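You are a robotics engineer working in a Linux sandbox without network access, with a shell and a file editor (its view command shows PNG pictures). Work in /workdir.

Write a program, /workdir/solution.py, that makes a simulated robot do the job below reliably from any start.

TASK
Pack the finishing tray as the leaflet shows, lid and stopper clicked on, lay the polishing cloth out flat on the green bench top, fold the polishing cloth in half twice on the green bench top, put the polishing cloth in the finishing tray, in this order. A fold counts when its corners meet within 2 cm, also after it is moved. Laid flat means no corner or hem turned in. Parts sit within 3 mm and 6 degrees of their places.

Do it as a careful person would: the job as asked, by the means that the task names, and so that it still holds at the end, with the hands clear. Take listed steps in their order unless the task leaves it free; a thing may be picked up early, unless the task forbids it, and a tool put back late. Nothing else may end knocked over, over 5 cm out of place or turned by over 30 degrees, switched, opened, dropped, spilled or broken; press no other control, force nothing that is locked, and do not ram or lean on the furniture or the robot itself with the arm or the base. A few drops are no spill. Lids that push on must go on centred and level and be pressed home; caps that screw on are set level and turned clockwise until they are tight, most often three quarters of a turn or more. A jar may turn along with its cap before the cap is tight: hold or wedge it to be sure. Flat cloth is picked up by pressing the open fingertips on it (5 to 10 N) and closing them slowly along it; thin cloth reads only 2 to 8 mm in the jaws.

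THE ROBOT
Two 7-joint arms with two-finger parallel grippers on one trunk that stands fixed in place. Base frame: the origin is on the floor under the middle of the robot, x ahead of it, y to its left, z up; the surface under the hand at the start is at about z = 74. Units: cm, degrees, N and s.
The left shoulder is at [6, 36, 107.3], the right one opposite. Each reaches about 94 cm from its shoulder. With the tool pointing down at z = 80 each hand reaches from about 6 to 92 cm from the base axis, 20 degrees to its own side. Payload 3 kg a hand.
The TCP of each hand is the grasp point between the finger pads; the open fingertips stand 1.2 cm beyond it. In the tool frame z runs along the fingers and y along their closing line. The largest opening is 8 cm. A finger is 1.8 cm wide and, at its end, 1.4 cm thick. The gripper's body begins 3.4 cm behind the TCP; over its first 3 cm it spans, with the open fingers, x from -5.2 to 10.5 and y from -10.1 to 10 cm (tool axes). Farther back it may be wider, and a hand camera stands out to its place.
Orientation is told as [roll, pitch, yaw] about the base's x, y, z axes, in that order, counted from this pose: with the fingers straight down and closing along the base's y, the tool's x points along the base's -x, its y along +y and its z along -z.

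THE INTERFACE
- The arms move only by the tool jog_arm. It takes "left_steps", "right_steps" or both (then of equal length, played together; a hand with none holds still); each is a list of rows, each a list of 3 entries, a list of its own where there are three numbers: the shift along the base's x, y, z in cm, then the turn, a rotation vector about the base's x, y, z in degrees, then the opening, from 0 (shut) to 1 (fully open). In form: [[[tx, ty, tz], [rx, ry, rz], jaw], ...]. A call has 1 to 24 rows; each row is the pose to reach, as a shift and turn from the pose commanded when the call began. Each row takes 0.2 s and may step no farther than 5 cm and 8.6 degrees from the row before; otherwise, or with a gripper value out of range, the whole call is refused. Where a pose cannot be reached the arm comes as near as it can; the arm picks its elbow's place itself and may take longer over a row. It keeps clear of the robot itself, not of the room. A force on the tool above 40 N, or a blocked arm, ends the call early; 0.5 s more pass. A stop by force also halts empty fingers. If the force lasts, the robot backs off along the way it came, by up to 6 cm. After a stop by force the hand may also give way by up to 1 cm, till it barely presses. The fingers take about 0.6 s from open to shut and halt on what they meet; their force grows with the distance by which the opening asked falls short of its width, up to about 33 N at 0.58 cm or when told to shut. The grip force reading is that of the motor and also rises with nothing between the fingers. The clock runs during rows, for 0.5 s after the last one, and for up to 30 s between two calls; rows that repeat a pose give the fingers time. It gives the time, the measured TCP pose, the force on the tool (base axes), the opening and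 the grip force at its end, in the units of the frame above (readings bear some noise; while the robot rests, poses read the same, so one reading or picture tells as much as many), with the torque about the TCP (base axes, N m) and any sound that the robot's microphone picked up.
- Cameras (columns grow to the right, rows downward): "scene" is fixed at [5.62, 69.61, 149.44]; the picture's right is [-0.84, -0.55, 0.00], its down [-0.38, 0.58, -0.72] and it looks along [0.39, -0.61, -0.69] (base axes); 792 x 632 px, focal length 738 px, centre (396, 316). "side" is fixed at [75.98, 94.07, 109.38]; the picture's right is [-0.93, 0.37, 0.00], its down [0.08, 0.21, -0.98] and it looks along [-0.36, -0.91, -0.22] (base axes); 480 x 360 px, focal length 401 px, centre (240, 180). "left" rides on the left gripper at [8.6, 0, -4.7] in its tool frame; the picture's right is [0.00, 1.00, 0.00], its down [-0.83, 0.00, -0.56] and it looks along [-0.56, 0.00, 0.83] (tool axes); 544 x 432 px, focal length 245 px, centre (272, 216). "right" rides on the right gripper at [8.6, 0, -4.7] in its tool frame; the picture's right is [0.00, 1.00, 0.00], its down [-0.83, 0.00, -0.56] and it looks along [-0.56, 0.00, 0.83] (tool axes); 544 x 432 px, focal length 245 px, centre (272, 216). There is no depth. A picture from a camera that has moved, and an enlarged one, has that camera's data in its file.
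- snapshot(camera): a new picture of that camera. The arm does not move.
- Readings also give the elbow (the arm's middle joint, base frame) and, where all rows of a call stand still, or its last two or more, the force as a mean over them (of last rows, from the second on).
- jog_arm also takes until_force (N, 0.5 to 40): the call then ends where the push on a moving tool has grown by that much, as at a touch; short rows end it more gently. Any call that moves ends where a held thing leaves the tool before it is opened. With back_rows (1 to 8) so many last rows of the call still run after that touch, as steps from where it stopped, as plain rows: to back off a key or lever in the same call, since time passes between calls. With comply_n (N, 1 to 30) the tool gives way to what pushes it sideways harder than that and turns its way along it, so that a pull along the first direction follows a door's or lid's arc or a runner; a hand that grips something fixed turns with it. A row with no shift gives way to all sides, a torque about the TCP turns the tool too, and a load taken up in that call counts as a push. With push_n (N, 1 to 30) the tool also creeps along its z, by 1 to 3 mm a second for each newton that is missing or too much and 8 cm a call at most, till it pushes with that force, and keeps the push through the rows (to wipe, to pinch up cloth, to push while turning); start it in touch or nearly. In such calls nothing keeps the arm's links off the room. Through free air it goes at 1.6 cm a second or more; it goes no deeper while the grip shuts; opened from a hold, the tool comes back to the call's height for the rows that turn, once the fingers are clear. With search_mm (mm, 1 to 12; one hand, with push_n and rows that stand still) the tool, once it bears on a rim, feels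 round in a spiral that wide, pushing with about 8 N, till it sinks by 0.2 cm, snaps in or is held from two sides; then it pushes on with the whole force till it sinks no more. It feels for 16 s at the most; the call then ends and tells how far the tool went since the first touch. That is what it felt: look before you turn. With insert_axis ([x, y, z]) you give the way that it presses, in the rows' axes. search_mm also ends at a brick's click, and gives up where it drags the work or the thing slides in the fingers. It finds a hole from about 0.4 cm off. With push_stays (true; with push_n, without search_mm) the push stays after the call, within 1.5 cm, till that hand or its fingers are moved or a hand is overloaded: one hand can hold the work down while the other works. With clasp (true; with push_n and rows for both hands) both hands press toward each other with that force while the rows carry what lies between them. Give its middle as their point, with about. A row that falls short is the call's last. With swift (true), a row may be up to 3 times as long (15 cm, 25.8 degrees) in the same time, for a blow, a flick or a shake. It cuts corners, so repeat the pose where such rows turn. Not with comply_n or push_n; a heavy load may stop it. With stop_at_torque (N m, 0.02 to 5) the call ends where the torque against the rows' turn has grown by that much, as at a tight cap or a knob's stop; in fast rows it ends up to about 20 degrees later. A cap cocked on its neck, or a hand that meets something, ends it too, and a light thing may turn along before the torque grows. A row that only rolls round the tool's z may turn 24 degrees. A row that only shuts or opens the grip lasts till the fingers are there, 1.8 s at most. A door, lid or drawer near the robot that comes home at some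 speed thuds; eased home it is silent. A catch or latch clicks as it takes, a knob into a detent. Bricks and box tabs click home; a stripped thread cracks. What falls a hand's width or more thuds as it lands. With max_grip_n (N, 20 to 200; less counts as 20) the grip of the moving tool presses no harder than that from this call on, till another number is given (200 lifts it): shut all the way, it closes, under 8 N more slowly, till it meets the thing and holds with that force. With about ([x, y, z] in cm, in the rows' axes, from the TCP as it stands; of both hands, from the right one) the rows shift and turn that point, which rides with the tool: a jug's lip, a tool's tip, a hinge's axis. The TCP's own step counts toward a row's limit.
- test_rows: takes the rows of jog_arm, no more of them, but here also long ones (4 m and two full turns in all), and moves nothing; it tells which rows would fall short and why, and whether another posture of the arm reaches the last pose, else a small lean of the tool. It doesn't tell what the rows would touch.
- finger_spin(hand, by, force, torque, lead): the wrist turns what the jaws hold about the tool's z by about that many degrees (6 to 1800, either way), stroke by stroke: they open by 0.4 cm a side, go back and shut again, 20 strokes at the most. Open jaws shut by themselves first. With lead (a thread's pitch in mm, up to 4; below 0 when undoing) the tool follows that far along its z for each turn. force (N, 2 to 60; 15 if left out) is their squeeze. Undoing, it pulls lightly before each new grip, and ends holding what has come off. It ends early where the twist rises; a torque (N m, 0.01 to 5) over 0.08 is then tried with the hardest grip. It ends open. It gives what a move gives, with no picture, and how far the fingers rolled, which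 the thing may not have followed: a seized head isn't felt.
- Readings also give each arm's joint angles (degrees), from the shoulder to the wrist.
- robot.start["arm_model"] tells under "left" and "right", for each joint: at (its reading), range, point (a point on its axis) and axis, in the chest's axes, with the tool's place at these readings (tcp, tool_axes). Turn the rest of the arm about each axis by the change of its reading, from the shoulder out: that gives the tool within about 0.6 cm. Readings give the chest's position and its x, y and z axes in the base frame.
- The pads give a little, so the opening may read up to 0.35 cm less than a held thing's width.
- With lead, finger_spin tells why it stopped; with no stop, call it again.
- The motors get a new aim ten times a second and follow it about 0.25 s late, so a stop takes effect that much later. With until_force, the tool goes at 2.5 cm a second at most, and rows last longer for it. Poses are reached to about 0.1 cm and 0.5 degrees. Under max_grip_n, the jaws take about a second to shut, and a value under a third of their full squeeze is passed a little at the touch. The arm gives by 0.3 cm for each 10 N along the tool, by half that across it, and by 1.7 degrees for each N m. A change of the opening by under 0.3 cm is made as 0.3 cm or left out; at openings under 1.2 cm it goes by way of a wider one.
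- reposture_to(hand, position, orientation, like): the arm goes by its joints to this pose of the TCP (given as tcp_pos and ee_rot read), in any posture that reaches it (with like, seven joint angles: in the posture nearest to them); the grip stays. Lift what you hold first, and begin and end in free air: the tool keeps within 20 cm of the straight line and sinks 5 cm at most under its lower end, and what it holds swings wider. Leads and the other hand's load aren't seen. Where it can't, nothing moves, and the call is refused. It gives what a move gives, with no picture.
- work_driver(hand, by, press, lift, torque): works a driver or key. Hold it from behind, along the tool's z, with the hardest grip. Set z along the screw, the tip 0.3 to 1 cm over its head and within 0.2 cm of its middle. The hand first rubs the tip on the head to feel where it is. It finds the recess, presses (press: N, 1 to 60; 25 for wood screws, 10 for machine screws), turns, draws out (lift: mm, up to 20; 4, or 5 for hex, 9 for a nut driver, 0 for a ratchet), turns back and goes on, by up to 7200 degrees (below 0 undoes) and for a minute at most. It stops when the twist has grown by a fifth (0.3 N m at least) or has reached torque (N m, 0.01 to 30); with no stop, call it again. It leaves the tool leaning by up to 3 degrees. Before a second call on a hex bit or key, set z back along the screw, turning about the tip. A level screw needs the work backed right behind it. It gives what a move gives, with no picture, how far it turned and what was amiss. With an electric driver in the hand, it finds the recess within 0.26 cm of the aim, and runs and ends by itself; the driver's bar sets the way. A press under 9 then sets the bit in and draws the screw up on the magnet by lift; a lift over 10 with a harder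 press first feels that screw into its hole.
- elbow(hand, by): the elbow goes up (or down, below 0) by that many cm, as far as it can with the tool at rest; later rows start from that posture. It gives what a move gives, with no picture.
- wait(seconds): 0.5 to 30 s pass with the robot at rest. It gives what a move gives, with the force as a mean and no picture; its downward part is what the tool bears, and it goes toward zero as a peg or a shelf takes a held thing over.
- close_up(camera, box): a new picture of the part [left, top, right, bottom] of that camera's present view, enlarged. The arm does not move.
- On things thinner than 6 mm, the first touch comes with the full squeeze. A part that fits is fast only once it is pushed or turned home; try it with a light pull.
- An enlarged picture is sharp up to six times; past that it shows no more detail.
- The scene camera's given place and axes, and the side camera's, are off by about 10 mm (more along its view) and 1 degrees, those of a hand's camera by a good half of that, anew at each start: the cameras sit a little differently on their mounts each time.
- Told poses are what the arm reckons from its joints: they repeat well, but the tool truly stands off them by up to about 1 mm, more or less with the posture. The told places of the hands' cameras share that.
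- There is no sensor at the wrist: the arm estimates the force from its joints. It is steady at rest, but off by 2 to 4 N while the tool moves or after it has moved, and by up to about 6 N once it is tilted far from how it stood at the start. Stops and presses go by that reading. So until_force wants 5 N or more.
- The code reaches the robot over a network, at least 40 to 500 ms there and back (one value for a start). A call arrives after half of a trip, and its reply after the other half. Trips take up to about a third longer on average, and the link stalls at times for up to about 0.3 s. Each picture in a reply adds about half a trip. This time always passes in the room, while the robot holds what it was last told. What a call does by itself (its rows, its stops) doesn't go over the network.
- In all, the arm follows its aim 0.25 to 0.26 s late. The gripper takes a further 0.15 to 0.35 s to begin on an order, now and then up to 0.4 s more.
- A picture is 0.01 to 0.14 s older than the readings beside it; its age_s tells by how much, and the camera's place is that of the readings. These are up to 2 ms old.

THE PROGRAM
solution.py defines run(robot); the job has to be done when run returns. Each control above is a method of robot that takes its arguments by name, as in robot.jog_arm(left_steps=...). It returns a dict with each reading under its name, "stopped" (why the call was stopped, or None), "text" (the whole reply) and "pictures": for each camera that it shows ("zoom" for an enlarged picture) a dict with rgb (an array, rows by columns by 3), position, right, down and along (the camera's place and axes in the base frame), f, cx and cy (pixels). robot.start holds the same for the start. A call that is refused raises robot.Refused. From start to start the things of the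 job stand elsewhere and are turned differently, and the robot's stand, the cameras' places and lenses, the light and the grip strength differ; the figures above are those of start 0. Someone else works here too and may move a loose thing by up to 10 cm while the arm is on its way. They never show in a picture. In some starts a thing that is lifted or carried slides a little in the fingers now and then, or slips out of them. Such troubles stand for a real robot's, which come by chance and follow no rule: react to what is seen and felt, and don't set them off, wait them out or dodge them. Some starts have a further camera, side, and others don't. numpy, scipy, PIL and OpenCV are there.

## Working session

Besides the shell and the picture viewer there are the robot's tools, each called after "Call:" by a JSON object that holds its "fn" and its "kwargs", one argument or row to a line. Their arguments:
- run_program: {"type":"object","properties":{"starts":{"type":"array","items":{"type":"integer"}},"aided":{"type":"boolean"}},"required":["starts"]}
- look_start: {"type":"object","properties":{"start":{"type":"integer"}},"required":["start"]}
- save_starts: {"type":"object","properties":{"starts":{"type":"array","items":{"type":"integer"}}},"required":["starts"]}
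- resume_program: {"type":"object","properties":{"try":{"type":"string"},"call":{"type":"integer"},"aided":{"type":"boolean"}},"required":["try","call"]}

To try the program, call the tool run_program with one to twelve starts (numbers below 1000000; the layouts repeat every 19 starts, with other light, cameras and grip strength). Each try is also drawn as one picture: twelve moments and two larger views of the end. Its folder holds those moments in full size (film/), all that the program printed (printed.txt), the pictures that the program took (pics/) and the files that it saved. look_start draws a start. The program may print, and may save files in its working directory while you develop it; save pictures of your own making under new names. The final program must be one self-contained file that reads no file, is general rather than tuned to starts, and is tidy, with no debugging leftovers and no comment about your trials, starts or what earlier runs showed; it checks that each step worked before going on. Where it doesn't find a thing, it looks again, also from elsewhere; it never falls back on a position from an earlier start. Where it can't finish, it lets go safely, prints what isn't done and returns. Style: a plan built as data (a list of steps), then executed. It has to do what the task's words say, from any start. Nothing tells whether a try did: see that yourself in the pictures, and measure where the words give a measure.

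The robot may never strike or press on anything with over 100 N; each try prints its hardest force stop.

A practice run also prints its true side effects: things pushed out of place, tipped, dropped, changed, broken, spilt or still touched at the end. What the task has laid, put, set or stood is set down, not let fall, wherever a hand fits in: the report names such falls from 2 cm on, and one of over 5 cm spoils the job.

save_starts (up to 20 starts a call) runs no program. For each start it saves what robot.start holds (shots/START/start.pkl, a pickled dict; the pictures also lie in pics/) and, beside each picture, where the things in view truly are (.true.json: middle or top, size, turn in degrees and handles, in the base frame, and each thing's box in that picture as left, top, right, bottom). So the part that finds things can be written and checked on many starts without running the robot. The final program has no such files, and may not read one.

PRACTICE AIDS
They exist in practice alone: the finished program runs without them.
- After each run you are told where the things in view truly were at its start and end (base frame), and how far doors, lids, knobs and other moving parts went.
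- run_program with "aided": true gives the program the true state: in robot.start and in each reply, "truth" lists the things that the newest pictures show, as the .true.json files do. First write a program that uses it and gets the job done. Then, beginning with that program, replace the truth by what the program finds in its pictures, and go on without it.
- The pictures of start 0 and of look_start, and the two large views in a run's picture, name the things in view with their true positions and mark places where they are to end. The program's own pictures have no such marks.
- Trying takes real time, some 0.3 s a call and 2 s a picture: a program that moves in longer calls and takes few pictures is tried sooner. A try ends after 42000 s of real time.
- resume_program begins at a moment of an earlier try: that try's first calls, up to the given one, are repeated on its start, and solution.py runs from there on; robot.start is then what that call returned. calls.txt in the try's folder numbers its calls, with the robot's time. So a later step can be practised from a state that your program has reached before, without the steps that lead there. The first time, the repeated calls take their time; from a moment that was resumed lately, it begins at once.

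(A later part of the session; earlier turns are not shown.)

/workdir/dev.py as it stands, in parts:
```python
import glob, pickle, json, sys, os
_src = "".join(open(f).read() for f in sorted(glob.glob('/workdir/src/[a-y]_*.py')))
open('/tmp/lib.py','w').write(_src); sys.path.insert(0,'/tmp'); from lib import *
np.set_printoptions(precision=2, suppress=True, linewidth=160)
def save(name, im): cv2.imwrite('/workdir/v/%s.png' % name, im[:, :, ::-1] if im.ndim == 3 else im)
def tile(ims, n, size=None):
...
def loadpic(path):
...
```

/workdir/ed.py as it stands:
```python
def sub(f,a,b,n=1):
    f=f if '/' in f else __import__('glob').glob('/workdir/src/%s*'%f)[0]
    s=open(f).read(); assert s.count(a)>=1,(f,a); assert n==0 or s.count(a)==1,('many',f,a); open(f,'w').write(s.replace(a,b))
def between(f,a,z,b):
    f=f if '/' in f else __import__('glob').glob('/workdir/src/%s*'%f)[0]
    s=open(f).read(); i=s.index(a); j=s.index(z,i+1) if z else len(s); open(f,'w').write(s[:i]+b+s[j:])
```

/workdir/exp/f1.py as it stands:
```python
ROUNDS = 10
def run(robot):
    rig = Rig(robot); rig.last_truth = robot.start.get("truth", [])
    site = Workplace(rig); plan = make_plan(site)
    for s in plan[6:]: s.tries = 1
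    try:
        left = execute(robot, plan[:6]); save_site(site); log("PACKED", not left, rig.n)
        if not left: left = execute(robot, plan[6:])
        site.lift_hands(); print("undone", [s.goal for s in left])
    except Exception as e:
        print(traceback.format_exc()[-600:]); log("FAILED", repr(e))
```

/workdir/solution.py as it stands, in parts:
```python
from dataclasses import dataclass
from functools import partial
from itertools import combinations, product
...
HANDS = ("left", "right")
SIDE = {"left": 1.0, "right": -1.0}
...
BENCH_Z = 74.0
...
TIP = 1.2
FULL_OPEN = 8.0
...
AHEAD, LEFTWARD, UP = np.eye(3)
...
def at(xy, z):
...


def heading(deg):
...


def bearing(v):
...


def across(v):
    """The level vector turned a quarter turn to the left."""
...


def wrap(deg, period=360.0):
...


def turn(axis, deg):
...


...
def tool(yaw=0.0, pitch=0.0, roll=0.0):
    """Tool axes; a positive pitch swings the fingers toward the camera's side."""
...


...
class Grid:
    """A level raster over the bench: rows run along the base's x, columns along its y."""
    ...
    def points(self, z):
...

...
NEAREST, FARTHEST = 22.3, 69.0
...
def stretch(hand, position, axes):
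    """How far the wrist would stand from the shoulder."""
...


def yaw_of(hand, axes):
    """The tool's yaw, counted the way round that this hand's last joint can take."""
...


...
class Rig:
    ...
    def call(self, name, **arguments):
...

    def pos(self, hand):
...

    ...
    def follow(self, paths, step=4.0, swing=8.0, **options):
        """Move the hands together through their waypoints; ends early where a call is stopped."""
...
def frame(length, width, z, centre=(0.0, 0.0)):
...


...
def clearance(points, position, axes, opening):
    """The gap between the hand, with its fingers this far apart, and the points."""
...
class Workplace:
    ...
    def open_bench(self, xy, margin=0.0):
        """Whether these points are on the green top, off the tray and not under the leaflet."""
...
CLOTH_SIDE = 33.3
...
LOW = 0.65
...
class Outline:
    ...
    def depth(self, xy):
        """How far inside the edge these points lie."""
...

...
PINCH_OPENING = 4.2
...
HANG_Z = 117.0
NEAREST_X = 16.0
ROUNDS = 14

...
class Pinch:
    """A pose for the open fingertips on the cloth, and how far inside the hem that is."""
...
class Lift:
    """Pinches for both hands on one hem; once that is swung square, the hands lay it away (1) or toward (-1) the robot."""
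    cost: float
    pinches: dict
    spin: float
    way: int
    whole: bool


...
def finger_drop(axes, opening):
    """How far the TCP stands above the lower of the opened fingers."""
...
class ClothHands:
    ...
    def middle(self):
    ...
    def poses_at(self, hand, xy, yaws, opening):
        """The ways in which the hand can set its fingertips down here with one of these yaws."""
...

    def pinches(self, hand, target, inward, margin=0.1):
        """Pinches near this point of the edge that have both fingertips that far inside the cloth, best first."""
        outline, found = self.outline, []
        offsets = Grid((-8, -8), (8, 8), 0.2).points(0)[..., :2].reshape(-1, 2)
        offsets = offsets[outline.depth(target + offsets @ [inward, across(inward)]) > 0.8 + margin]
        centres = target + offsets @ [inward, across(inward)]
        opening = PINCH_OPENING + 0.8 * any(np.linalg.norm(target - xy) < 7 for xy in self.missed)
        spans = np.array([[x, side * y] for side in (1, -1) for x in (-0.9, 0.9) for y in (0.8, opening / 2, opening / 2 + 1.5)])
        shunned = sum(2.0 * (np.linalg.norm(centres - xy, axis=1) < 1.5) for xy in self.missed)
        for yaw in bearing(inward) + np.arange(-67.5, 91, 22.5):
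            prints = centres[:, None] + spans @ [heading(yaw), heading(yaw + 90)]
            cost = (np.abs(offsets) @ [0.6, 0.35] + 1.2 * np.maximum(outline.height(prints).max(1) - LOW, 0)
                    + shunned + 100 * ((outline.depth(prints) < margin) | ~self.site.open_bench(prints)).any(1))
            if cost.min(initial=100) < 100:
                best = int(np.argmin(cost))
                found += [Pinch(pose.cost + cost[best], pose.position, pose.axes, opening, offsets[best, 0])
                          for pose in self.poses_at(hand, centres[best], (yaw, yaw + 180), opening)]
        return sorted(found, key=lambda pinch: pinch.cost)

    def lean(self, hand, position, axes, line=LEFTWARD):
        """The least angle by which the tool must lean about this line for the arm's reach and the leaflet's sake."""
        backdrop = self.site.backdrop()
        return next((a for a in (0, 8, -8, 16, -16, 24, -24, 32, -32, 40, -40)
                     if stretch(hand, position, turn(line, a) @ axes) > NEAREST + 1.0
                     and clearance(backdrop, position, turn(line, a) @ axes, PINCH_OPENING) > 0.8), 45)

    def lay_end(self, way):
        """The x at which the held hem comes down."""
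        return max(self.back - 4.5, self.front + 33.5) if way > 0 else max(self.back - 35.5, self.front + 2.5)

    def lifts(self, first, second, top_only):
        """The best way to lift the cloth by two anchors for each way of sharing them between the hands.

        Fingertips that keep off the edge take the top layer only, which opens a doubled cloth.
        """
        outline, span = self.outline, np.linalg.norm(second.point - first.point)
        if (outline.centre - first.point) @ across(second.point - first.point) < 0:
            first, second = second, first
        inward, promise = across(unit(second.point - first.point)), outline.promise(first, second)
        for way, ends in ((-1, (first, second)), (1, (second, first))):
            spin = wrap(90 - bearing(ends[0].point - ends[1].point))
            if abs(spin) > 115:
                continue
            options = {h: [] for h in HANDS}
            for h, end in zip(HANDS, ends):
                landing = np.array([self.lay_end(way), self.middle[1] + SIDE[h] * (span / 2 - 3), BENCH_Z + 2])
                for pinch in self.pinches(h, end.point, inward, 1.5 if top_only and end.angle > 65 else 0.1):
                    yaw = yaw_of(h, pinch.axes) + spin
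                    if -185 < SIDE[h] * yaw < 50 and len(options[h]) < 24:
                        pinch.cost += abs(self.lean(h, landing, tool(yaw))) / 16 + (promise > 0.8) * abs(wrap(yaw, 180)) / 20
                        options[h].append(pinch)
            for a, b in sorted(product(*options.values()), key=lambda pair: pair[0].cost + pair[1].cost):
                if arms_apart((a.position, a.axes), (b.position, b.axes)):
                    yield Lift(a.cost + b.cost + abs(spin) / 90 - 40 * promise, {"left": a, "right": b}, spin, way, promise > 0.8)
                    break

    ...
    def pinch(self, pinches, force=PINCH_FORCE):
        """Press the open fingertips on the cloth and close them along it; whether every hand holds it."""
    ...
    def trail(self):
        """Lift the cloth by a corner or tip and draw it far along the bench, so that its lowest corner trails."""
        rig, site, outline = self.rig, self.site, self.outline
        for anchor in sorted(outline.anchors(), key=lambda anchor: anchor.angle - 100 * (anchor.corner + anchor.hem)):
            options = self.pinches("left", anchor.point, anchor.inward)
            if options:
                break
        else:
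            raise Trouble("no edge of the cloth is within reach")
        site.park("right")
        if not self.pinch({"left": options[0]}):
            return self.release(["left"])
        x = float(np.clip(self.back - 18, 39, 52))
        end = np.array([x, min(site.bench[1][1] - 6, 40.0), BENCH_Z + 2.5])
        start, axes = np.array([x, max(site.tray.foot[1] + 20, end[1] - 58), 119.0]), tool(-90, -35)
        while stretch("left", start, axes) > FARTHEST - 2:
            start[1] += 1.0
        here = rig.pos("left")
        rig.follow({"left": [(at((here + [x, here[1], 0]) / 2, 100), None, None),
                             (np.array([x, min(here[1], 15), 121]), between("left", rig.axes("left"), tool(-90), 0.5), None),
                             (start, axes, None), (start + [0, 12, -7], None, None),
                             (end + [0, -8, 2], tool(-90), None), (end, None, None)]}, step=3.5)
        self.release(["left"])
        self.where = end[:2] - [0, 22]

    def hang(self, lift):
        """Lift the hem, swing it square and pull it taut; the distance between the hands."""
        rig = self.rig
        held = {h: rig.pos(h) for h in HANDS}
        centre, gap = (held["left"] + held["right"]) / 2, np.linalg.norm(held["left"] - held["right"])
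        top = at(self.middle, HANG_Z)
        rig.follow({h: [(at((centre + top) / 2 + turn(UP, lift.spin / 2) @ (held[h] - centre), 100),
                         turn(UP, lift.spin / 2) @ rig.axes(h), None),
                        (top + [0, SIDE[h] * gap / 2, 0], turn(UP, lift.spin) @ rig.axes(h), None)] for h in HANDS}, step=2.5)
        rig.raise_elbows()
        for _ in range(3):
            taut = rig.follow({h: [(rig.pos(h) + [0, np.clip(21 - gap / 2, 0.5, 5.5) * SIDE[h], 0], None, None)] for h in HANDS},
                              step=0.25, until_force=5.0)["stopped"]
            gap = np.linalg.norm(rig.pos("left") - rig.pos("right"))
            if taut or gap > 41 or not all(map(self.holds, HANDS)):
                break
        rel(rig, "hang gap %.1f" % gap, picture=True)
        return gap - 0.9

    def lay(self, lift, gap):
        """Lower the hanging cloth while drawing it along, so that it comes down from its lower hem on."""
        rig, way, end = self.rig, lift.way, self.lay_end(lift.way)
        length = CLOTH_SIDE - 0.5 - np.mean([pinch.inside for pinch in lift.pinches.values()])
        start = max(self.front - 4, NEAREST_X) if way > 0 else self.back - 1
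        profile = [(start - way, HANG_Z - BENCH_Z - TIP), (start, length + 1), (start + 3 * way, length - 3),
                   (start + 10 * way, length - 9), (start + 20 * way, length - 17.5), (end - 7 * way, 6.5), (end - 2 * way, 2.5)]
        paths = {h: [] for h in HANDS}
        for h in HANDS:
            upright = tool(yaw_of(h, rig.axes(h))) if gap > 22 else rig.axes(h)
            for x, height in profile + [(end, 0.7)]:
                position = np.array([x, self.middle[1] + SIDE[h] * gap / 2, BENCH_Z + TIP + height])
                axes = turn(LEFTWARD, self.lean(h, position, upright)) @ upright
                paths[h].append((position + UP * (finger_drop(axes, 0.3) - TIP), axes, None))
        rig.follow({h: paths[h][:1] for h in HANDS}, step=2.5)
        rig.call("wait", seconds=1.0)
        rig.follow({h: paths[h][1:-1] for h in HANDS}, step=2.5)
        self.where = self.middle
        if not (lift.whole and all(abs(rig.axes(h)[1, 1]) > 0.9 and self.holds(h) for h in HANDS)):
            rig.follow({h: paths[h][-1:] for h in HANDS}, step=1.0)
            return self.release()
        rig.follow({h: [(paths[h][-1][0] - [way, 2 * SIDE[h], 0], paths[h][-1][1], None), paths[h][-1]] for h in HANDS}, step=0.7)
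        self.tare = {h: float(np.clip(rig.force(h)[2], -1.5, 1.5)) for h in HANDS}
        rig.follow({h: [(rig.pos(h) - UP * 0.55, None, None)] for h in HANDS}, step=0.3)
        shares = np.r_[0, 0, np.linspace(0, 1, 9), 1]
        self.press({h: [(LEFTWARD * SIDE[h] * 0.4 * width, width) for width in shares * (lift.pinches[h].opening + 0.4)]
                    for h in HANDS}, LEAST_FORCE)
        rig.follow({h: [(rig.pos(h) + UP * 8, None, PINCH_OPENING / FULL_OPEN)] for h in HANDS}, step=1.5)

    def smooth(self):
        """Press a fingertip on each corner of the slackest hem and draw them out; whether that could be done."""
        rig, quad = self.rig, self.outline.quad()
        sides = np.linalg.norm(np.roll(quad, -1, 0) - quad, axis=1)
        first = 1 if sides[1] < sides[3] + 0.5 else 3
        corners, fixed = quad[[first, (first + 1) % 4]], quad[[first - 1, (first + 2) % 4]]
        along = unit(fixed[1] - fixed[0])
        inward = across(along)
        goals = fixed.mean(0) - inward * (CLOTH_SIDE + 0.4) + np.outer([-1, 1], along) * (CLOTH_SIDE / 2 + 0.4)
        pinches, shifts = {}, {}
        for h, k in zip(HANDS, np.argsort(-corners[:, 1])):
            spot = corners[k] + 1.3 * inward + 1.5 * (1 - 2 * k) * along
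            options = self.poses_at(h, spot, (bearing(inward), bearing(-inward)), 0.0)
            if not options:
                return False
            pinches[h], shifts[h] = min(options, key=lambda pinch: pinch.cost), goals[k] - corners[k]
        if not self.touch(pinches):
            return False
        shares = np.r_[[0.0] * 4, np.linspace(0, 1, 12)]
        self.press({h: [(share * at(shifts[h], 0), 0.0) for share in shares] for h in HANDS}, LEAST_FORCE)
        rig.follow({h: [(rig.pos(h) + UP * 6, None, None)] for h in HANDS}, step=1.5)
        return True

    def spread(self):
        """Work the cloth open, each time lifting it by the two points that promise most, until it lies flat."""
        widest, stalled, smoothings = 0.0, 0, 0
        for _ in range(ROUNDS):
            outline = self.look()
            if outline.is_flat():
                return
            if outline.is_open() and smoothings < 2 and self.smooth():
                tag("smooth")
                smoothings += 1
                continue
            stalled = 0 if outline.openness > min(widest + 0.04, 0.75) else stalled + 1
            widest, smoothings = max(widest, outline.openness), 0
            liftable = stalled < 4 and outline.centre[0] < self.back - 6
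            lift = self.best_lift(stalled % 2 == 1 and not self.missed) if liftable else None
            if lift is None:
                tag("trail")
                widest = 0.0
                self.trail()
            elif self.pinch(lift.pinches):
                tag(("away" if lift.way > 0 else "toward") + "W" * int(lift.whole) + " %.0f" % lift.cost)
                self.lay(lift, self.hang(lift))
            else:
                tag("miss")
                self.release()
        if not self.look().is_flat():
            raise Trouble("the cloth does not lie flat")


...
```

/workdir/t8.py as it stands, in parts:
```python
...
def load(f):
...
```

```bash
cd /workdir && for r in runs/07[1-4]*; do echo == $r; grep -E "CLOTH|^variant" $r/log.txt | cut -c1-200; done; cat folder.txt; python3 -c "
import pickle
for s in (0,3,7,14):
    S=pickle.load(open('runs/067_start%d/site.pkl'%s,'rb')); print(s,S['bench'][0].round(1),S['bench'][1].round(1),S['leaflet'].round(1).tolist(),S['tray'][0].round(1))
"; cat sheet.py; grep -n "^ *\(log\|note\|mark\|rel\|keep\|in_hand\|tag\)(" src/* | wc -l; df -h /workdir | tail -1
```

```text
== runs/071_start14
CLOTH #7 look1  A0.96 slack 2.5 ext [33.1 33.4] 73.3,14.3,0.1 69.9,-17.2,0.1 37.0,-14.5,0.8 43.4,14.2,0.1 | pairs 29.4 29.9 top 1.0 open 0.96
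variant {'side': 'right', 'way': -1, 'tests': [('shake', [0, 0, -10], [1, 0, 1, 0, 1, 0, 0]), ('shake', [6, 0, 0], [1, -1, 1, -1, 1, -1, 0, 0]), ('shake', [7, 0, 0], [1, 1, -1, -1, 1, 1, -1, -1, 0, 0]
CLOTH #17 hang gap 31.7 56.6,-17.3,13.5 56.5,-15.7,39.3 56.1,17.1,40.5 55.2,13.6,15.0 | pairs 25.8 25.8 top 43.3 open 0.06
CLOTH #20 ('shake', [0, 0, -10]) 56.8,-17.2,13.4 56.5,-15.7,39.3 56.2,17.1,40.4 54.9,14.0,14.6 | pairs 25.9 26.0 top 43.3 open 0.05
CLOTH #25 ('shake', [6, 0, 0]) 57.7,-17.2,13.2 56.8,-15.7,39.1 56.2,17.2,40.4 55.3,14.4,14.4 | pairs 26.0 26.2 top 43.3 open 0.06
CLOTH #30 ('shake', [7, 0, 0]) 58.5,-17.2,13.2 57.2,-15.6,39.1 56.3,17.2,40.4 56.1,14.4,14.3 | pairs 26.0 26.3 top 43.3 open 0.08
== runs/072_start14
CLOTH #7 look1  A0.96 slack 2.5 ext [33.1 33.4] 73.3,14.3,0.1 69.9,-17.2,0.1 37.0,-14.5,0.8 43.4,14.2,0.1 | pairs 29.4 29.9 top 1.0 open 0.96
variant {'side': 'right', 'way': -1, 'tests': [('brush', 5, 1), ('brush', 12, 1), ('brush', 5, -1)]}
CLOTH #17 hang gap 31.8 56.9,-17.3,13.7 56.8,-15.7,39.3 56.3,17.2,40.5 55.3,13.6,15.1 | pairs 25.7 25.7 top 43.3 open 0.06
CLOTH #21 ('brush', 5) 57.8,-17.3,13.7 57.1,-15.7,39.3 56.4,17.2,40.4 55.5,13.5,15.1 | pairs 25.6 25.7 top 43.3 open 0.06
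CLOTH #27 ('brush', 12) 58.1,-17.3,13.5 56.9,-15.6,39.2 56.2,17.2,40.4 55.5,13.8,14.9 | pairs 25.7 25.8 top 43.2 open 0.06
CLOTH #33 ('brush', 5) 55.6,-17.2,13.7 57.1,-15.7,39.3 56.3,17.1,40.5 54.9,13.8,15.1 | pairs 25.7 25.7 top 43.3 open 0.06
== runs/073_start14
CLOTH #7 look1  A0.96 slack 2.6 ext [33.1 33.4] 73.3,14.3,0.1 69.9,-17.2,0.1 37.0,-14.5,0.8 43.4,14.2,0.1 | pairs 29.4 29.9 top 1.0 open 0.96
variant {'side': 'right', 'way': 1, 'lean': 30}
CLOTH #17 hang gap 31.0 57.3,16.3,14.2 57.7,16.3,39.9 58.8,-16.7,41.2 58.9,-14.9,16.7 | pairs 24.6 25.7 top 43.1 open 0.10
CLOTH #30 look2  A0.96 slack 3.4 ext [33.1 33.5] 43.0,17.8,0.1 71.8,11.4,0.5 74.5,-16.8,0.2 41.7,-15.4,0.1 | pairs 28.3 29.5 top 1.5 open 0.96
== runs/074_start14
CLOTH #7 look1  A0.96 slack 2.5 ext [33.1 33.4] 73.3,14.3,0.1 69.9,-17.2,0.1 37.0,-14.5,0.8 43.4,14.2,0.1 | pairs 29.4 29.9 top 1.0 open 0.96
variant {'side': 'right', 'way': -1, 'lean': 30, 'flip': True}
CLOTH #17 hang gap 31.9 56.7,-17.4,13.5 57.0,-15.7,39.3 56.1,17.1,40.5 55.1,13.5,15.0 | pairs 25.8 25.9 top 43.1 open 0.06
CLOTH #30 look2  A0.88 slack 3.5 ext [30.5 33.5] 41.6,-15.4,0.2 67.4,-13.9,0.3 71.5,16.2,1.2 45.9,15.9,2.3 | pairs 25.6 25.8 top 2.3 open 0.88
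067_start14
0 [ 27.2 -48.2] [89.8 39.8] [[64.3, -38.0], [64.7, 4.2]] [ 47.  -42.9  74. ]
3 [ 32.5 -41. ] [94.2 44.8] [[69.3, -33.8], [70.4, 8.5]] [ 52.  -38.1  74. ]
7 [ 17.2 -60. ] [79.5 39.8] [[55.5, -39.0], [57.6, 3.0]] [ 37.1 -43.3  74. ]
14 [ 37.5 -60. ] [99.5 39.8] [[76.9, -48.2], [78.7, -6.0]] [ 57.  -43.1  74. ]
from dev import *
n=int(sys.argv[1]); w=int(sys.argv[2])
fs=[f for a in sys.argv[3:] for f in sorted(glob.glob(a if '.png' in a else f'runs/{a}/shot_*.png'))]
ims=[cv2.imread(f)[:,:,::-1] for f in fs]
save('a',tile([cv2.resize(i,(w,int(w*i.shape[0]/i.shape[1])),interpolation=cv2.INTER_AREA) for i in ims],n))
25
/dev/vda        252G  2.9G   79G   4% /
```

```bash
cd /workdir && cp -r src src_old5 && grep -E "CLOTH|^variant" runs/070*/log.txt runs/069*/log.txt | cut -c1-220; cat > build.sh <<'EOF'
#!/bin/bash
# usage: build.sh [experiment file]   (no argument: the final program)
cd /workdir
if [ -n "$1" ]; then cat src/[a-y]_*.py exp/common.py "$1" > solution.py
else cat src/[a-y]_*.py | grep -vE '^ *(log|note|mark|rel|keep|in_hand|tag)\(' > solution.py; fi
python3 -m py_compile solution.py && wc -l solution.py
EOF
python3 - <<'EOF'
from ed import *
sub('a_','from dataclasses import dataclass\n','''"""Pack the finishing tray, then spread, fold and stow the polishing cloth.

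Everything is found in the pictures of the two hand cameras. Lengths are in cm and angles in degrees, in the base frame.
"""

from dataclasses import dataclass
''')
between('h_','    def pinches(self, hand','    def lean(self','''    def pinches(self, hand, anchor, inward, margin=0.1):
        """Pinches near this anchor that have both fingertips that far inside the cloth, best first."""
        outline, target, found = self.outline, anchor.point, []
        offsets = Grid((-8, -8), (8, 8), 0.2).points(0)[..., :2].reshape(-1, 2)
        offsets = offsets[outline.depth(target + offsets @ [inward, across(inward)]) > 0.8 + margin]
        centres = target + offsets @ [inward, across(inward)]
        again = any(np.linalg.norm(target - xy) < 7 for xy in self.missed)
        opening, overlap = PINCH_OPENING + 0.8 * again, 0.4 if anchor.corner > 0.7 and not again and margin < 1 else 1.5
        spans = np.array([[x, side * y] for side in (1, -1) for x in (-0.9, 0.9) for y in (0.8, opening / 2, opening / 2 + overlap)])
        shunned = sum(2.0 * (np.linalg.norm(centres - xy, axis=1) < 1.5) for xy in self.missed)
        for yaw in bearing(inward) + np.arange(-67.5, 91, 22.5):
            prints = centres[:, None] + spans @ [heading(yaw), heading(yaw + 90)]
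            cost = (np.abs(offsets) @ [0.6, 0.35] + 1.2 * np.maximum(outline.height(prints).max(1) - LOW, 0)
                    + shunned + 100 * ((outline.depth(prints) < margin) | ~self.site.open_bench(prints)).any(1))
            if cost.min(initial=100) < 100:
                best = int(np.argmin(cost))
                inside = offsets[best, 0] + opening / 2 * abs(heading(yaw + 90) @ inward)
                found += [Pinch(pose.cost + cost[best], pose.position, pose.axes, opening, inside)
                          for pose in self.poses_at(hand, centres[best], (yaw, yaw + 180), opening)]
        return sorted(found, key=lambda pinch: pinch.cost)

''')
between('h_','    def lay_end(self','    def lifts(self','''    def lay_end(self, way, length):
        """The x at which the hands come down when this length of cloth hangs from them."""
        return self.middle[0] + way * (length - CLOTH_SIDE / 2 - 1.8)

''')
sub('h_','self.lay_end(way), self.middle[1]','self.lay_end(way, CLOTH_SIDE), self.middle[1]')
sub('h_','self.pinches(h, end.point, inward,','self.pinches(h, end, inward,')
sub('h_','self.pinches("left", anchor.point, anchor.inward)','self.pinches("left", anchor, anchor.inward)')
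sub('h_','''                landing = np.array([self.lay_end(way, CLOTH_SIDE), self.middle[1] + SIDE[h] * (span / 2 - 3), BENCH_Z + 2])
''','')
sub('h_','pinch.cost += abs(self.lean(h, landing, tool(yaw))) / 16 + (promise > 0.8) * abs(wrap(yaw, 180)) / 20','pinch.cost += abs(wrap(yaw + 90, 180)) / (10 if promise > 0.8 else 60)')
sub('h_','''                    yield Lift(a.cost + b.cost + abs(spin) / 90 - 40 * promise, {"left": a, "right": b}, spin, way, promise > 0.8)''',
'''                    cost = a.cost + b.cost + abs(spin) / 90 - 40 * promise - way * (outline.openness > 0.8)
                    yield Lift(cost, {"left": a, "right": b}, spin, way)''')
sub('h_','''    way: int
    whole: bool
''','''    way: int
''')
sub('h_','+ "W" * int(lift.whole) ','')
sub('h_','return gap - 0.9','return gap - 0.5')
between('h_','    def lean(self','    def lay_end','''    def lean(self, hand, position, axes, line=LEFTWARD, wish=0.0):
        """The angle nearest to the wish at which the tool can lean about this line, for the arm's reach and the leaflet's sake."""
        backdrop = self.site.backdrop()
        return next((a for a in sorted(np.arange(-45, 46, 7.5), key=lambda a: abs(a - wish - 0.1))
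                     if NEAREST + 1.0 < stretch(hand, position, turn(line, a) @ axes) < FARTHEST
                     and clearance(backdrop, position, turn(line, a) @ axes, PINCH_OPENING) > 0.8), wish)

''')
between('h_','    def lay(self, lift','    def smooth(self','''    def lay(self, lift, gap):
        """Lower the hanging cloth while drawing it along, so that it comes down from its lower hem on.

        On the way out, the bench's edge strokes open what is turned under. The hands lean back as they let go,
        so that the held hem falls forward.
        """
        rig, way = self.rig, lift.way
        length = CLOTH_SIDE - np.mean([pinch.inside for pinch in lift.pinches.values()])
        start, end = max(self.front - 4, NEAREST_X) if way > 0 else self.back - 1, self.lay_end(way, length)
        sags = ((0, 6), (5, 10), (12, 15), (18, 18)) if way > 0 else ((0, -1), (3, 2), (10, 7), (18, 14.5))
        profile = [(start - way, HANG_Z - BENCH_Z - TIP, 0), *[(start + way * run, length - sag, run * (run > 15)) for run, sag in sags],
                   (end - 6 * way, 6.0, LEAN_BACK), (end - 2 * way, 2.0, LEAN_BACK), (end, 0.5, LEAN_BACK)]
        paths = {h: [] for h in HANDS}
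        for h, (x, height, lean) in product(HANDS, profile):
            upright = tool(yaw_of(h, rig.axes(h))) if gap > 22 else rig.axes(h)
            position = np.array([x, self.middle[1] + SIDE[h] * gap / 2, BENCH_Z + TIP + height])
            axes = turn(LEFTWARD, self.lean(h, position, upright, wish=-way * lean * (gap > 22))) @ upright
            paths[h].append((position + UP * (finger_drop(axes, 0.3) - TIP), axes, None))
        rig.follow({h: paths[h][:1] for h in HANDS}, step=2.5)
        rig.call("wait", seconds=1.0)
        rig.follow({h: paths[h][1:] for h in HANDS}, step=2.0)
        widths = np.arange(0.6, PINCH_OPENING + 0.7, 0.5)
        strokes = [(width / 2, width) for width in widths] + [(widths[-1] / 2 + run, widths[-1]) for run in np.linspace(0, 3, 8)]
        rig.follow({h: [(at(rig.pos(h) + AHEAD * way * run, BENCH_Z + 0.5 + finger_drop(rig.axes(h), width)), None, width / FULL_OPEN)
                        for run, width in strokes] for h in HANDS})
        rig.follow({h: [(rig.pos(h) + UP * 8, None, None)] for h in HANDS}, step=1.5)
        self.where = self.middle

''')
sub('h_','ROUNDS = 14','LEAN_BACK = 30.0\nROUNDS = 30')
EOF
sed -i 's/ROUNDS = 10/ROUNDS = 14/' exp/f1.py; ./build.sh exp/f1.py; cat t11.py
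```

```text
runs/070_start14/log.txt:CLOTH #7 look1  A0.96 slack 2.5 ext [33.1 33.4] 73.3,14.3,0.1 69.9,-17.2,0.1 37.0,-14.5,0.8 43.4,14.2,0.1 | pairs 29.4 29.9 top 1.0 open 0.96
runs/070_start14/log.txt:variant {'side': 'right', 'way': -1, 'lean': 0, 'fwd': 0.0}
runs/070_start14/log.txt:CLOTH #17 hang gap 31.3 56.8,-15.9,13.7 57.1,-15.6,39.2 55.6,16.8,41.1 56.7,15.4,16.6 | pairs 24.6 25.5 top 43.2 open 0.08
runs/070_start14/log.txt:CLOTH #34 look2  A0.91 slack 3.7 ext [32.5 33.1] 71.9,-16.1,0.1 43.7,-14.1,0.1 39.6,16.8,0.1 67.4,13.9,0.1 | pairs 28.0 28.3 top 2.5 open 0.92
runs/069_start14/log.txt:CLOTH #7 look1  A0.96 slack 2.5 ext [33.1 33.4] 73.3,14.3,0.1 69.9,-17.2,0.1 37.0,-14.5,0.8 43.4,14.2,0.1 | pairs 29.4 29.9 top 1.0 open 0.96
runs/069_start14/log.txt:variant {'side': 'right', 'way': -1, 'lean': 30}
runs/069_start14/log.txt:CLOTH #17 hang gap 31.9 57.4,-17.3,13.1 54.9,-14.6,40.0 55.7,17.2,41.0 54.7,13.6,15.1 | pairs 26.2 27.2 top 43.0 open 0.07
runs/069_start14/log.txt:CLOTH #34 look2  A0.96 slack 2.8 ext [33.  33.1] 71.0,-15.4,0.1 37.7,-15.7,0.1 37.2,16.5,0.0 65.7,14.5,0.1 | pairs 28.6 30.4 top 1.6 open 0.95
2226 solution.py
from t10 import *
ims=[]
for f in sys.argv[1:]:
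    o,views,L,site=outline(f); ch=ClothHands(site); ch.outline=o
    t0=time.time(); l=ch.best_lift(False)
    im=picture(views[0],o,L['truth'],f[-6:-4]+(' %d %.0f'%(l.way,l.cost) if l else '')); g=Grid(o.centre-26,o.centre+26,0.1)
    if l:
        print(f[-19:],round(time.time()-t0,1),round(l.cost,1),'way',l.way,'spin',round(l.spin),l.whole,[(round(yaw_of(h,p.axes)),round(np.degrees(np.arccos(min(1,-p.axes[2,2])))),round(stretch(h,p.position,p.axes))) for h,p in l.pinches.items()])
        for h,p in l.pinches.items():
            for s in (1,-1):
                q=np.array([g.cells(p.position[:2]+TIP*p.axes[:2,2]+x*unit(p.axes[:2,0])+s*y*p.axes[:2,1])[::-1] for x,y in ((-.9,2.1),(.9,2.1),(.9,3.5),(-.9,3.5))]).astype(np.int32)
                cv2.fillConvexPoly(im,q,(0,0,255) if h=='left' else (0,0,0))
    else: print(f[-19:],'none')
    ims.append(cv2.resize(im,(300,300),interpolation=cv2.INTER_AREA))
save('a',tile(ims,6))
```

```bash
cd /workdir && sed -i "s/,l.whole,/,/" t11.py && python3 t11.py runs/067_start14/look_0[4-9].pkl runs/067_start0/look_0[4-9].pkl
```

```text
start14/look_04.pkl 0.2 -29.2 way -1 spin 82 [(-172, 0, 65), (8, 0, 50)]
start14/look_05.pkl 0.2 -27.6 way -1 spin 82 [(-172, 0, 65), (8, 0, 52)]
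start14/look_06.pkl 0.2 -24.1 way -1 spin 84 [(-174, 0, 65), (6, 15, 51)]
start14/look_07.pkl 0.2 -25.9 way 1 spin -84 [(-6, 0, 37), (174, 15, 66)]
start14/look_08.pkl 0.4 -26.8 way -1 spin 11 [(-101, 0, 42), (79, 0, 39)]
start14/look_09.pkl 0.4 -28.2 way -1 spin 9 [(-99, 0, 41), (81, 0, 38)]
_start0/look_04.pkl 0.4 -24.9 way -1 spin -12 [(-78, 0, 33), (34, 0, 36)]
_start0/look_05.pkl 0.3 -23.8 way 1 spin -14 [(-76, 0, 47), (-8, 0, 51)]
_start0/look_06.pkl 0.5 -25.1 way -1 spin 9 [(-99, 15, 30), (81, 0, 35)]
_start0/look_07.pkl 0.5 -24.2 way 1 spin 105 [(-195, 30, 55), (-15, 15, 34)]
_start0/look_08.pkl 0.3 -24.8 way 1 spin 10 [(-100, 0, 49), (80, 0, 45)]
_start0/look_09.pkl 0.5 -17.7 way 1 spin 9 [(-99, 0, 50), (81, 0, 48)]
```

View /workdir/v/a.png

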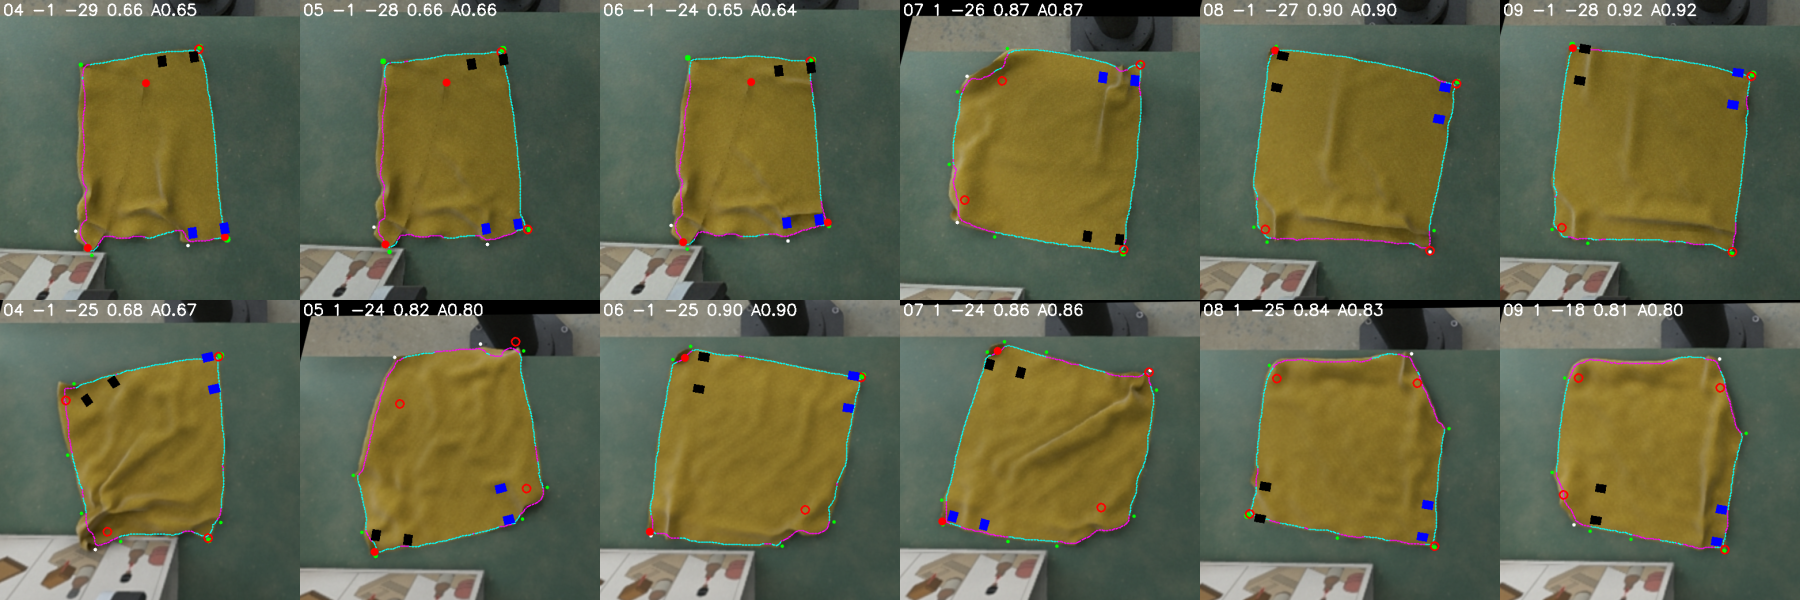

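Call:
{"fn": "run_program", "kwargs": {
  "starts": [0,3,7,14],
  "aided": true
}}

```text
start 0: the program ran to its end; ended at 615 s after 330 calls; force stops 0; side effects: none; picture: runs/075_start0/film.png
truly, at the start (base frame, cm): wax tin middle [37.1, 35.8, 76.0], turned -122.0 degrees; teak oil bottle middle [62.5, 32.5, 78.1], turned 125.0 degrees; cork rubbing block middle [49.5, 9.6, 75.8], turned -16.0 degrees; wax tin lid middle [39.0, 20.8, 74.6], turned 173.0 degrees; bottle stopper middle [46.8, 15.8, 75.2], turned 102.0 degrees; polishing cloth middle [69.9, 19.3, 75.8], its own corners [[64.9, 27.5, 74.2], [57.7, 20.6, 74.1], [79.7, 15.6, 74.1], [72.0, 25.3, 74.1]], 27% lying open; green bench top top [58.5, -10.0, 74.0], turned -90.0 degrees; finishing tray top [43.5, -43.0, 74.6], turned -90.0 degrees; leaflet middle [74.0, -16.7, 87.3], turned -91.0 degrees; finishing tray middle [47.0, -43.0, 75.4], turned -90.0 degrees
truly, at the end (base frame, cm): wax tin middle [58.2, -35.4, 77.2], turned 145.0 degrees; teak oil bottle middle [58.2, -43.3, 79.3], turned 134.0 degrees; cork rubbing block middle [58.2, -50.7, 77.0], turned 90.0 degrees; wax tin lid middle [58.2, -35.4, 79.0], turned 153.0 degrees; bottle stopper middle [58.2, -43.3, 83.4], turned 1.0 degrees; polishing cloth middle [47.1, -4.5, 74.8], its own corners [[36.6, 1.6, 74.1], [35.6, 1.7, 74.1], [56.1, 9.0, 74.4], [46.6, -3.5, 74.0]], 34% lying open; green bench top top [58.5, -10.0, 74.0], turned -90.0 degrees; finishing tray top [43.5, -43.0, 74.6], turned -90.0 degrees; finishing tray middle [47.0, -43.0, 75.4], turned -90.0 degrees
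Could not fold the cloth in half again: the cloth's corners do not meet
undone ['fold the cloth in half again', 'put the cloth in the tray']

start 3: the program ran to its end; ended at 842 s after 370 calls; force stops 0; side effects: none; picture: runs/075_start3/film.png
truly, at the start (base frame, cm): wax tin middle [41.2, 6.1, 76.0], turned 160.0 degrees; teak oil bottle middle [45.6, 40.6, 78.1], turned 82.0 degrees; cork rubbing block middle [51.9, 17.8, 75.8], turned -124.0 degrees; wax tin lid middle [42.4, 29.3, 74.6], turned 56.0 degrees; bottle stopper middle [53.4, 28.2, 75.2], turned 14.0 degrees; polishing cloth middle [76.8, 24.9, 76.0], its own corners [[70.1, 29.3, 74.1], [67.7, 19.9, 74.3], [84.4, 24.3, 74.2], [84.1, 32.9, 74.7]], 23% lying open; green bench top top [63.5, -5.0, 74.0], turned -90.0 degrees; finishing tray top [48.5, -38.0, 74.6], turned -90.0 degrees; leaflet middle [79.2, -12.7, 87.3], turned -92.0 degrees; finishing tray middle [52.0, -38.0, 75.4], turned -90.0 degrees
truly, at the end (base frame, cm): wax tin middle [63.2, -30.5, 77.2], turned 130.0 degrees; teak oil bottle middle [63.1, -38.4, 79.3], turned 24.0 degrees; cork rubbing block middle [63.2, -45.8, 77.0], turned -90.0 degrees; wax tin lid middle [63.2, -30.5, 79.0], turned -55.0 degrees; bottle stopper middle [63.1, -38.4, 83.4], turned -24.0 degrees; polishing cloth middle [50.5, -4.5, 74.6], its own corners [[41.2, 2.3, 74.1], [50.9, -1.1, 74.1], [48.4, 7.6, 74.1], [41.0, 2.3, 74.2]], 31% lying open; green bench top top [63.5, -5.0, 74.0], turned -90.0 degrees; finishing tray top [48.5, -38.0, 74.6], turned -90.0 degrees; finishing tray middle [52.0, -38.0, 75.4], turned -90.0 degrees
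Could not fold the cloth in half again: the cloth's corners do not meet
undone ['fold the cloth in half again', 'put the cloth in the tray']

start 7: the program ran to its end; ended at 1106 s after 489 calls; force stops 0; side effects: none; picture: runs/075_start7/film.png
truly, at the start (base frame, cm): wax tin middle [29.3, -3.5, 76.0], turned -31.0 degrees; teak oil bottle middle [46.2, 30.6, 78.1], turned -26.0 degrees; cork rubbing block middle [35.7, 16.3, 75.8], turned -70.0 degrees; wax tin lid middle [26.8, 17.4, 74.6], turned 5.0 degrees; bottle stopper middle [38.8, -3.5, 75.2], turned 30.0 degrees; polishing cloth middle [60.0, 20.0, 75.9], its own corners [[54.3, 25.5, 74.1], [48.6, 17.0, 74.4], [67.7, 13.7, 74.1], [64.4, 28.4, 74.1]], 25% lying open; green bench top top [48.5, -10.0, 74.0], turned -90.0 degrees; finishing tray top [33.5, -43.0, 74.6], turned -90.0 degrees; leaflet middle [66.1, -18.1, 87.3], turned -93.0 degrees; finishing tray middle [37.0, -43.0, 75.4], turned -90.0 degrees
truly, at the end (base frame, cm): wax tin middle [48.8, -35.6, 77.2], turned -38.0 degrees; teak oil bottle middle [48.5, -43.5, 79.3], turned -72.0 degrees; cork rubbing block middle [48.3, -50.8, 77.0], turned -91.0 degrees; wax tin lid middle [48.8, -35.6, 79.0], turned 9.0 degrees; bottle stopper middle [48.5, -43.5, 83.4], turned -6.0 degrees; polishing cloth middle [34.8, 4.5, 74.2], its own corners [[19.7, -13.2, 74.1], [52.1, -9.1, 75.2], [49.9, 17.1, 74.1], [22.0, 17.9, 76.0]], 87% lying open; green bench top top [48.5, -10.0, 74.0], turned -90.0 degrees; finishing tray top [33.8, -42.7, 74.6], turned -91.0 degrees
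Could not lay the cloth out flat: the cloth does not lie flat
undone ['lay the cloth out flat', 'fold the cloth in half', 'fold the cloth in half again', 'put the cloth in the tray']

start 14: the program ran to its end; ended at 918 s after 422 calls; force stops 0; side effects: none; picture: runs/075_start14/film.png
truly, at the start (base frame, cm): wax tin middle [45.1, 26.6, 76.0], turned 66.0 degrees; teak oil bottle middle [44.7, 0.8, 78.1], turned -115.0 degrees; cork rubbing block middle [47.2, 14.4, 75.8], turned -6.0 degrees; wax tin lid middle [64.7, 3.3, 74.6], turned -106.0 degrees; bottle stopper middle [54.8, 17.4, 75.2], turned 38.0 degrees; polishing cloth middle [71.0, 27.2, 76.1], its own corners [[65.1, 31.7, 74.1], [60.6, 22.1, 74.1], [81.2, 25.7, 74.3], [74.6, 36.9, 74.1]], 23% lying open; green bench top top [68.5, -10.0, 74.0], turned -90.0 degrees; finishing tray top [53.5, -43.0, 74.6], turned -90.0 degrees; finishing tray middle [57.0, -43.0, 75.4], turned -90.0 degrees; leaflet middle [87.3, -27.1, 87.3], turned -92.0 degrees
truly, at the end (base frame, cm): wax tin middle [68.2, -35.4, 77.2], turned 29.0 degrees; teak oil bottle middle [68.2, -43.3, 79.3], turned -148.0 degrees; cork rubbing block middle [68.1, -50.7, 77.0], turned 90.0 degrees; wax tin lid middle [68.2, -35.4, 79.0], turned -129.0 degrees; bottle stopper middle [68.2, -43.3, 83.4], turned 0.0 degrees; polishing cloth middle [54.1, 1.3, 74.1], its own corners [[64.1, 18.9, 74.1], [37.1, 17.2, 74.4], [38.5, -16.5, 74.1], [65.0, -14.2, 74.1]], 90% lying open; green bench top top [68.5, -10.0, 74.0], turned -90.0 degrees; finishing tray top [53.5, -43.0, 74.6], turned -90.0 degrees
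Could not lay the cloth out flat: the cloth does not lie flat
undone ['lay the cloth out flat', 'fold the cloth in half', 'fold the cloth in half again', 'put the cloth in the tray']
```

```bash
cd /workdir; for r in 075_start0 075_start3; do echo == $r; grep -E "CLOTH|^pinch|limit|FAILED|TROUBLE|^size|DONE lay|DONE fold|PACKED" runs/$r/log.txt | cut -c1-190; done; python3 sheet.py 6 300 075_start0 075_start3
```

```text
== 075_start0
PACKED True 194
CLOTH #201 look1  A0.25 slack 15.7 ext [16.5 25.4] 64.9,27.5,0.2 57.7,20.6,0.1 79.7,15.6,0.1 72.0,25.3,0.1 | pairs 7.4 10.0 top 6.2 open 0.27
pinch left stretch 64 tare 0.3 z 0.15 w 0.24
CLOTH #218 look2 trail A0.31 slack 15.1 ext [15.3 34. ] 54.1,13.3,1.4 47.7,3.7,0.1 45.8,14.7,3.6 50.6,34.3,0.1 | pairs 8.7 11.6 top 6.0 open 0.34
pinch left stretch 33 tare 1.5 z 0.22 w 0.68 right stretch 66 tare 1.4 z 0.11 w 0.64
CLOTH #227 hang gap 17.8 47.8,-11.0,41.0 41.2,-9.1,14.6 47.1,1.0,24.1 48.1,8.5,39.5 | pairs 15.1 17.2 top 45.0 open 0.14
CLOTH #241 look3 away -16 A0.64 slack 11.4 ext [28.2 33.2] 59.1,-14.2,0.1 27.2,-5.8,0.0 40.9,4.2,1.3 64.2,9.4,0.1 | pairs 17.0 23.9 top 4.2 open 0.65
pinch left stretch 39 tare 1.5 z 0.07 w 0.20 right stretch 46 tare 0.0 z 0.10 w 0.20
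CLOTH #251 hang gap 30.5 44.6,-17.1,40.3 45.4,16.2,40.2 45.4,14.3,12.9 46.7,-18.2,15.7 | pairs 24.7 27.4 top 43.5 open 0.11
CLOTH #264 look4 toward -28 A0.86 slack 2.9 ext [30. 33.] 27.2,-15.8,0.1 29.5,16.3,0.4 58.9,15.4,0.1 55.7,-17.9,0.1 | pairs 28.6 29.4 top 2.7 open 0.86
CLOTH #277 look5 smooth A0.87 slack 3.4 ext [30.9 33.5] 26.1,-14.2,-4.7 26.5,18.4,-2.3 58.2,15.9,0.1 54.7,-17.0,0.1 | pairs 29.1 31.9 top 0.8 open 0.90
CLOTH #290 look6 smooth A0.99 slack 0.7 ext [33.3 33.3] 28.2,-14.7,0.2 28.1,17.9,0.1 61.7,18.5,0.1 61.4,-15.1,0.1 | pairs 32.6 33.2 top 0.6 open 0.99
DONE lay the cloth out flat
pinch left stretch 36 tare 0.3 z 0.06 w 0.20 right stretch 38 tare 0.8 z 0.14 w 0.20
CLOTH #299 hang 23.1,-16.0,1.9 23.8,17.1,2.0 23.9,17.2,1.5 24.0,-16.1,1.9 | pairs 0.5 0.9 top 18.3 open 0.13
CLOTH #309 look7 fold A0.50 slack 8.6 ext [16.8 33.6] 36.2,-16.2,0.3 36.1,17.0,0.2 35.9,17.3,0.1 36.6,-16.4,0.2 | pairs 0.4 0.5 top 0.6 open 0.53
size [16.81 33.6 ] excess [0.41 0.2 ]
DONE fold the cloth in half
pinch left stretch 55 tare -0.4 z 0.04 w 0.16 right stretch 38 tare -0.5 z -0.01 w 0.20
CLOTH #319 hang 36.1,13.6,1.9 36.4,14.5,2.0 45.3,17.6,0.7 44.5,6.6,0.1 | spread 11.5 top 18.7 open 0.15
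CLOTH #330 look8 fold A0.33 slack 13.2 ext [19.5 28.9] 36.6,1.6,0.1 35.6,1.7,0.1 56.1,9.0,0.4 46.6,-3.5,0.0 | pairs 1.0 11.2 top 2.8 open 0.34
size [19.45 28.87] excess [ 3.15 12.27]
TROUBLE fold the cloth in half again the cloth's corners do not meet
== 075_start3
PACKED True 184
CLOTH #191 look1  A0.24 slack 13.9 ext [16.5 23.5] 70.1,29.3,0.1 67.7,19.9,0.3 84.4,24.3,0.2 84.1,32.9,0.7 | pairs 8.6 9.7 top 6.7 open 0.23
pinch left stretch 69 tare 0.2 z -0.07 w 0.00
CLOTH #205 look2 trail A0.25 slack 14.1 ext [16.5 23.2] 70.1,29.5,0.1 67.6,20.1,0.2 84.4,24.3,0.2 84.1,32.9,0.7 | pairs 8.6 9.7 top 6.0 open 0.24
pinch left stretch 57 tare 0.1 z 0.16 w 0.44
CLOTH #221 look3 trail A0.39 slack 13.8 ext [17.5 33.8] 54.9,33.0,0.1 49.2,42.6,0.1 47.4,23.8,0.2 46.6,7.1,0.6 | pairs 11.2 11.9 top 4.8 open 0.41
pinch left stretch 45 tare -0.2 z 0.04 w 0.18 right stretch 51 tare 0.0 z 0.03 w 0.19
CLOTH #230 hang gap 16.5 56.1,11.3,32.9 48.7,8.3,12.1 51.4,-8.2,13.2 52.2,-11.0,40.0 | pairs 16.8 22.3 top 43.1 open 0.13
CLOTH #244 look4 away -18 A0.71 slack 5.8 ext [28.1 32.8] 57.0,13.6,0.5 35.1,7.0,0.1 34.9,-9.9,0.1 67.9,-10.8,0.4 | pairs 16.9 22.9 top 3.0 open 0.72
pinch left stretch 61 tare -1.5 z 0.04 w 0.20 right stretch 35 tare 0.2 z 0.07 w 0.14
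CLOTH #254 hang gap 31.1 51.2,15.8,12.8 52.3,-15.3,13.6 50.7,-16.1,40.0 51.6,17.2,40.1 | pairs 26.5 27.3 top 43.1 open 0.08
CLOTH #273 look5 away -30 A0.91 slack 2.0 ext [33.1 33.4] 34.7,19.2,0.1 31.8,-13.8,0.4 64.9,-15.8,0.1 67.0,13.5,0.1 | pairs 29.4 32.8 top 3.2 open 0.91
pinch left stretch 32 tare 0.1 z 0.05 w 0.19 right stretch 35 tare 1.2 z 0.02 w 0.20
CLOTH #282 hang gap 30.7 50.1,16.6,40.1 48.1,-15.6,40.8 49.0,-18.4,15.7 50.4,14.0,13.1 | pairs 25.3 27.1 top 43.5 open 0.09
CLOTH #295 look6 toward -29 A0.83 slack 3.2 ext [29.9 33.6] 38.6,15.9,0.1 33.9,-13.8,0.3 62.9,-17.7,0.1 62.8,15.6,0.1 | pairs 24.2 29.3 top 1.9 open 0.84
pinch left stretch 68 tare 0.4 z 0.10 w 0.18 right stretch 34 tare 0.4 z 0.10 w 0.19
CLOTH #304 hang gap 22.2 48.8,-17.2,15.2 51.1,-14.2,44.3 53.7,14.7,41.4 47.8,10.3,12.8 | pairs 27.6 29.2 top 44.3 open 0.13
CLOTH #317 look7 away -25 A0.96 slack 2.5 ext [33.5 33.7] 35.8,-20.9,0.1 66.6,-17.2,0.1 66.1,14.6,0.1 32.8,12.6,0.1 | pairs 31.0 31.8 top 1.9 open 0.96
CLOTH #330 look8 smooth A1.00 slack 0.8 ext [33.4 33.6] 37.5,-21.1,0.1 70.1,-16.9,0.1 66.5,16.1,0.1 33.4,12.2,0.1 | pairs 32.9 33.2 top 0.6 open 1.00
DONE lay the cloth out flat
pinch left stretch 43 tare 0.2 z 0.07 w 0.20 right stretch 44 tare 0.5 z 0.06 w 0.20
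CLOTH #339 hang 27.7,-20.9,1.9 28.7,-20.4,1.9 29.1,12.4,1.5 29.0,12.2,1.6 | pairs 0.2 1.1 top 18.3 open 0.09
CLOTH #349 look9 fold A0.51 slack 8.5 ext [17.1 33.9] 41.2,-20.7,0.2 41.4,-20.3,0.1 41.7,13.1,0.1 41.4,13.0,0.2 | pairs 0.3 0.5 top 1.1 open 0.52
size [17.12 33.87] excess [0.72 0.47]
DONE fold the cloth in half
pinch left stretch 62 tare 0.5 z 0.06 w 0.39 right stretch 38 tare 0.3 z 0.06 w 0.42
CLOTH #359 hang 41.2,14.1,2.0 49.8,8.9,0.1 44.9,14.1,0.1 40.6,15.2,2.4 | spread 11.4 top 18.8 open 0.11
CLOTH #370 look10 fold A0.30 slack 13.5 ext [20.3 21.9] 41.2,2.3,0.1 50.9,-1.1,0.1 48.4,7.6,0.1 41.0,2.3,0.2 | spread 10.5 top 2.9 open 0.31
size [20.32 21.93] excess [4.02 5.33]
TROUBLE fold the cloth in half again the cloth's corners do not meet
```

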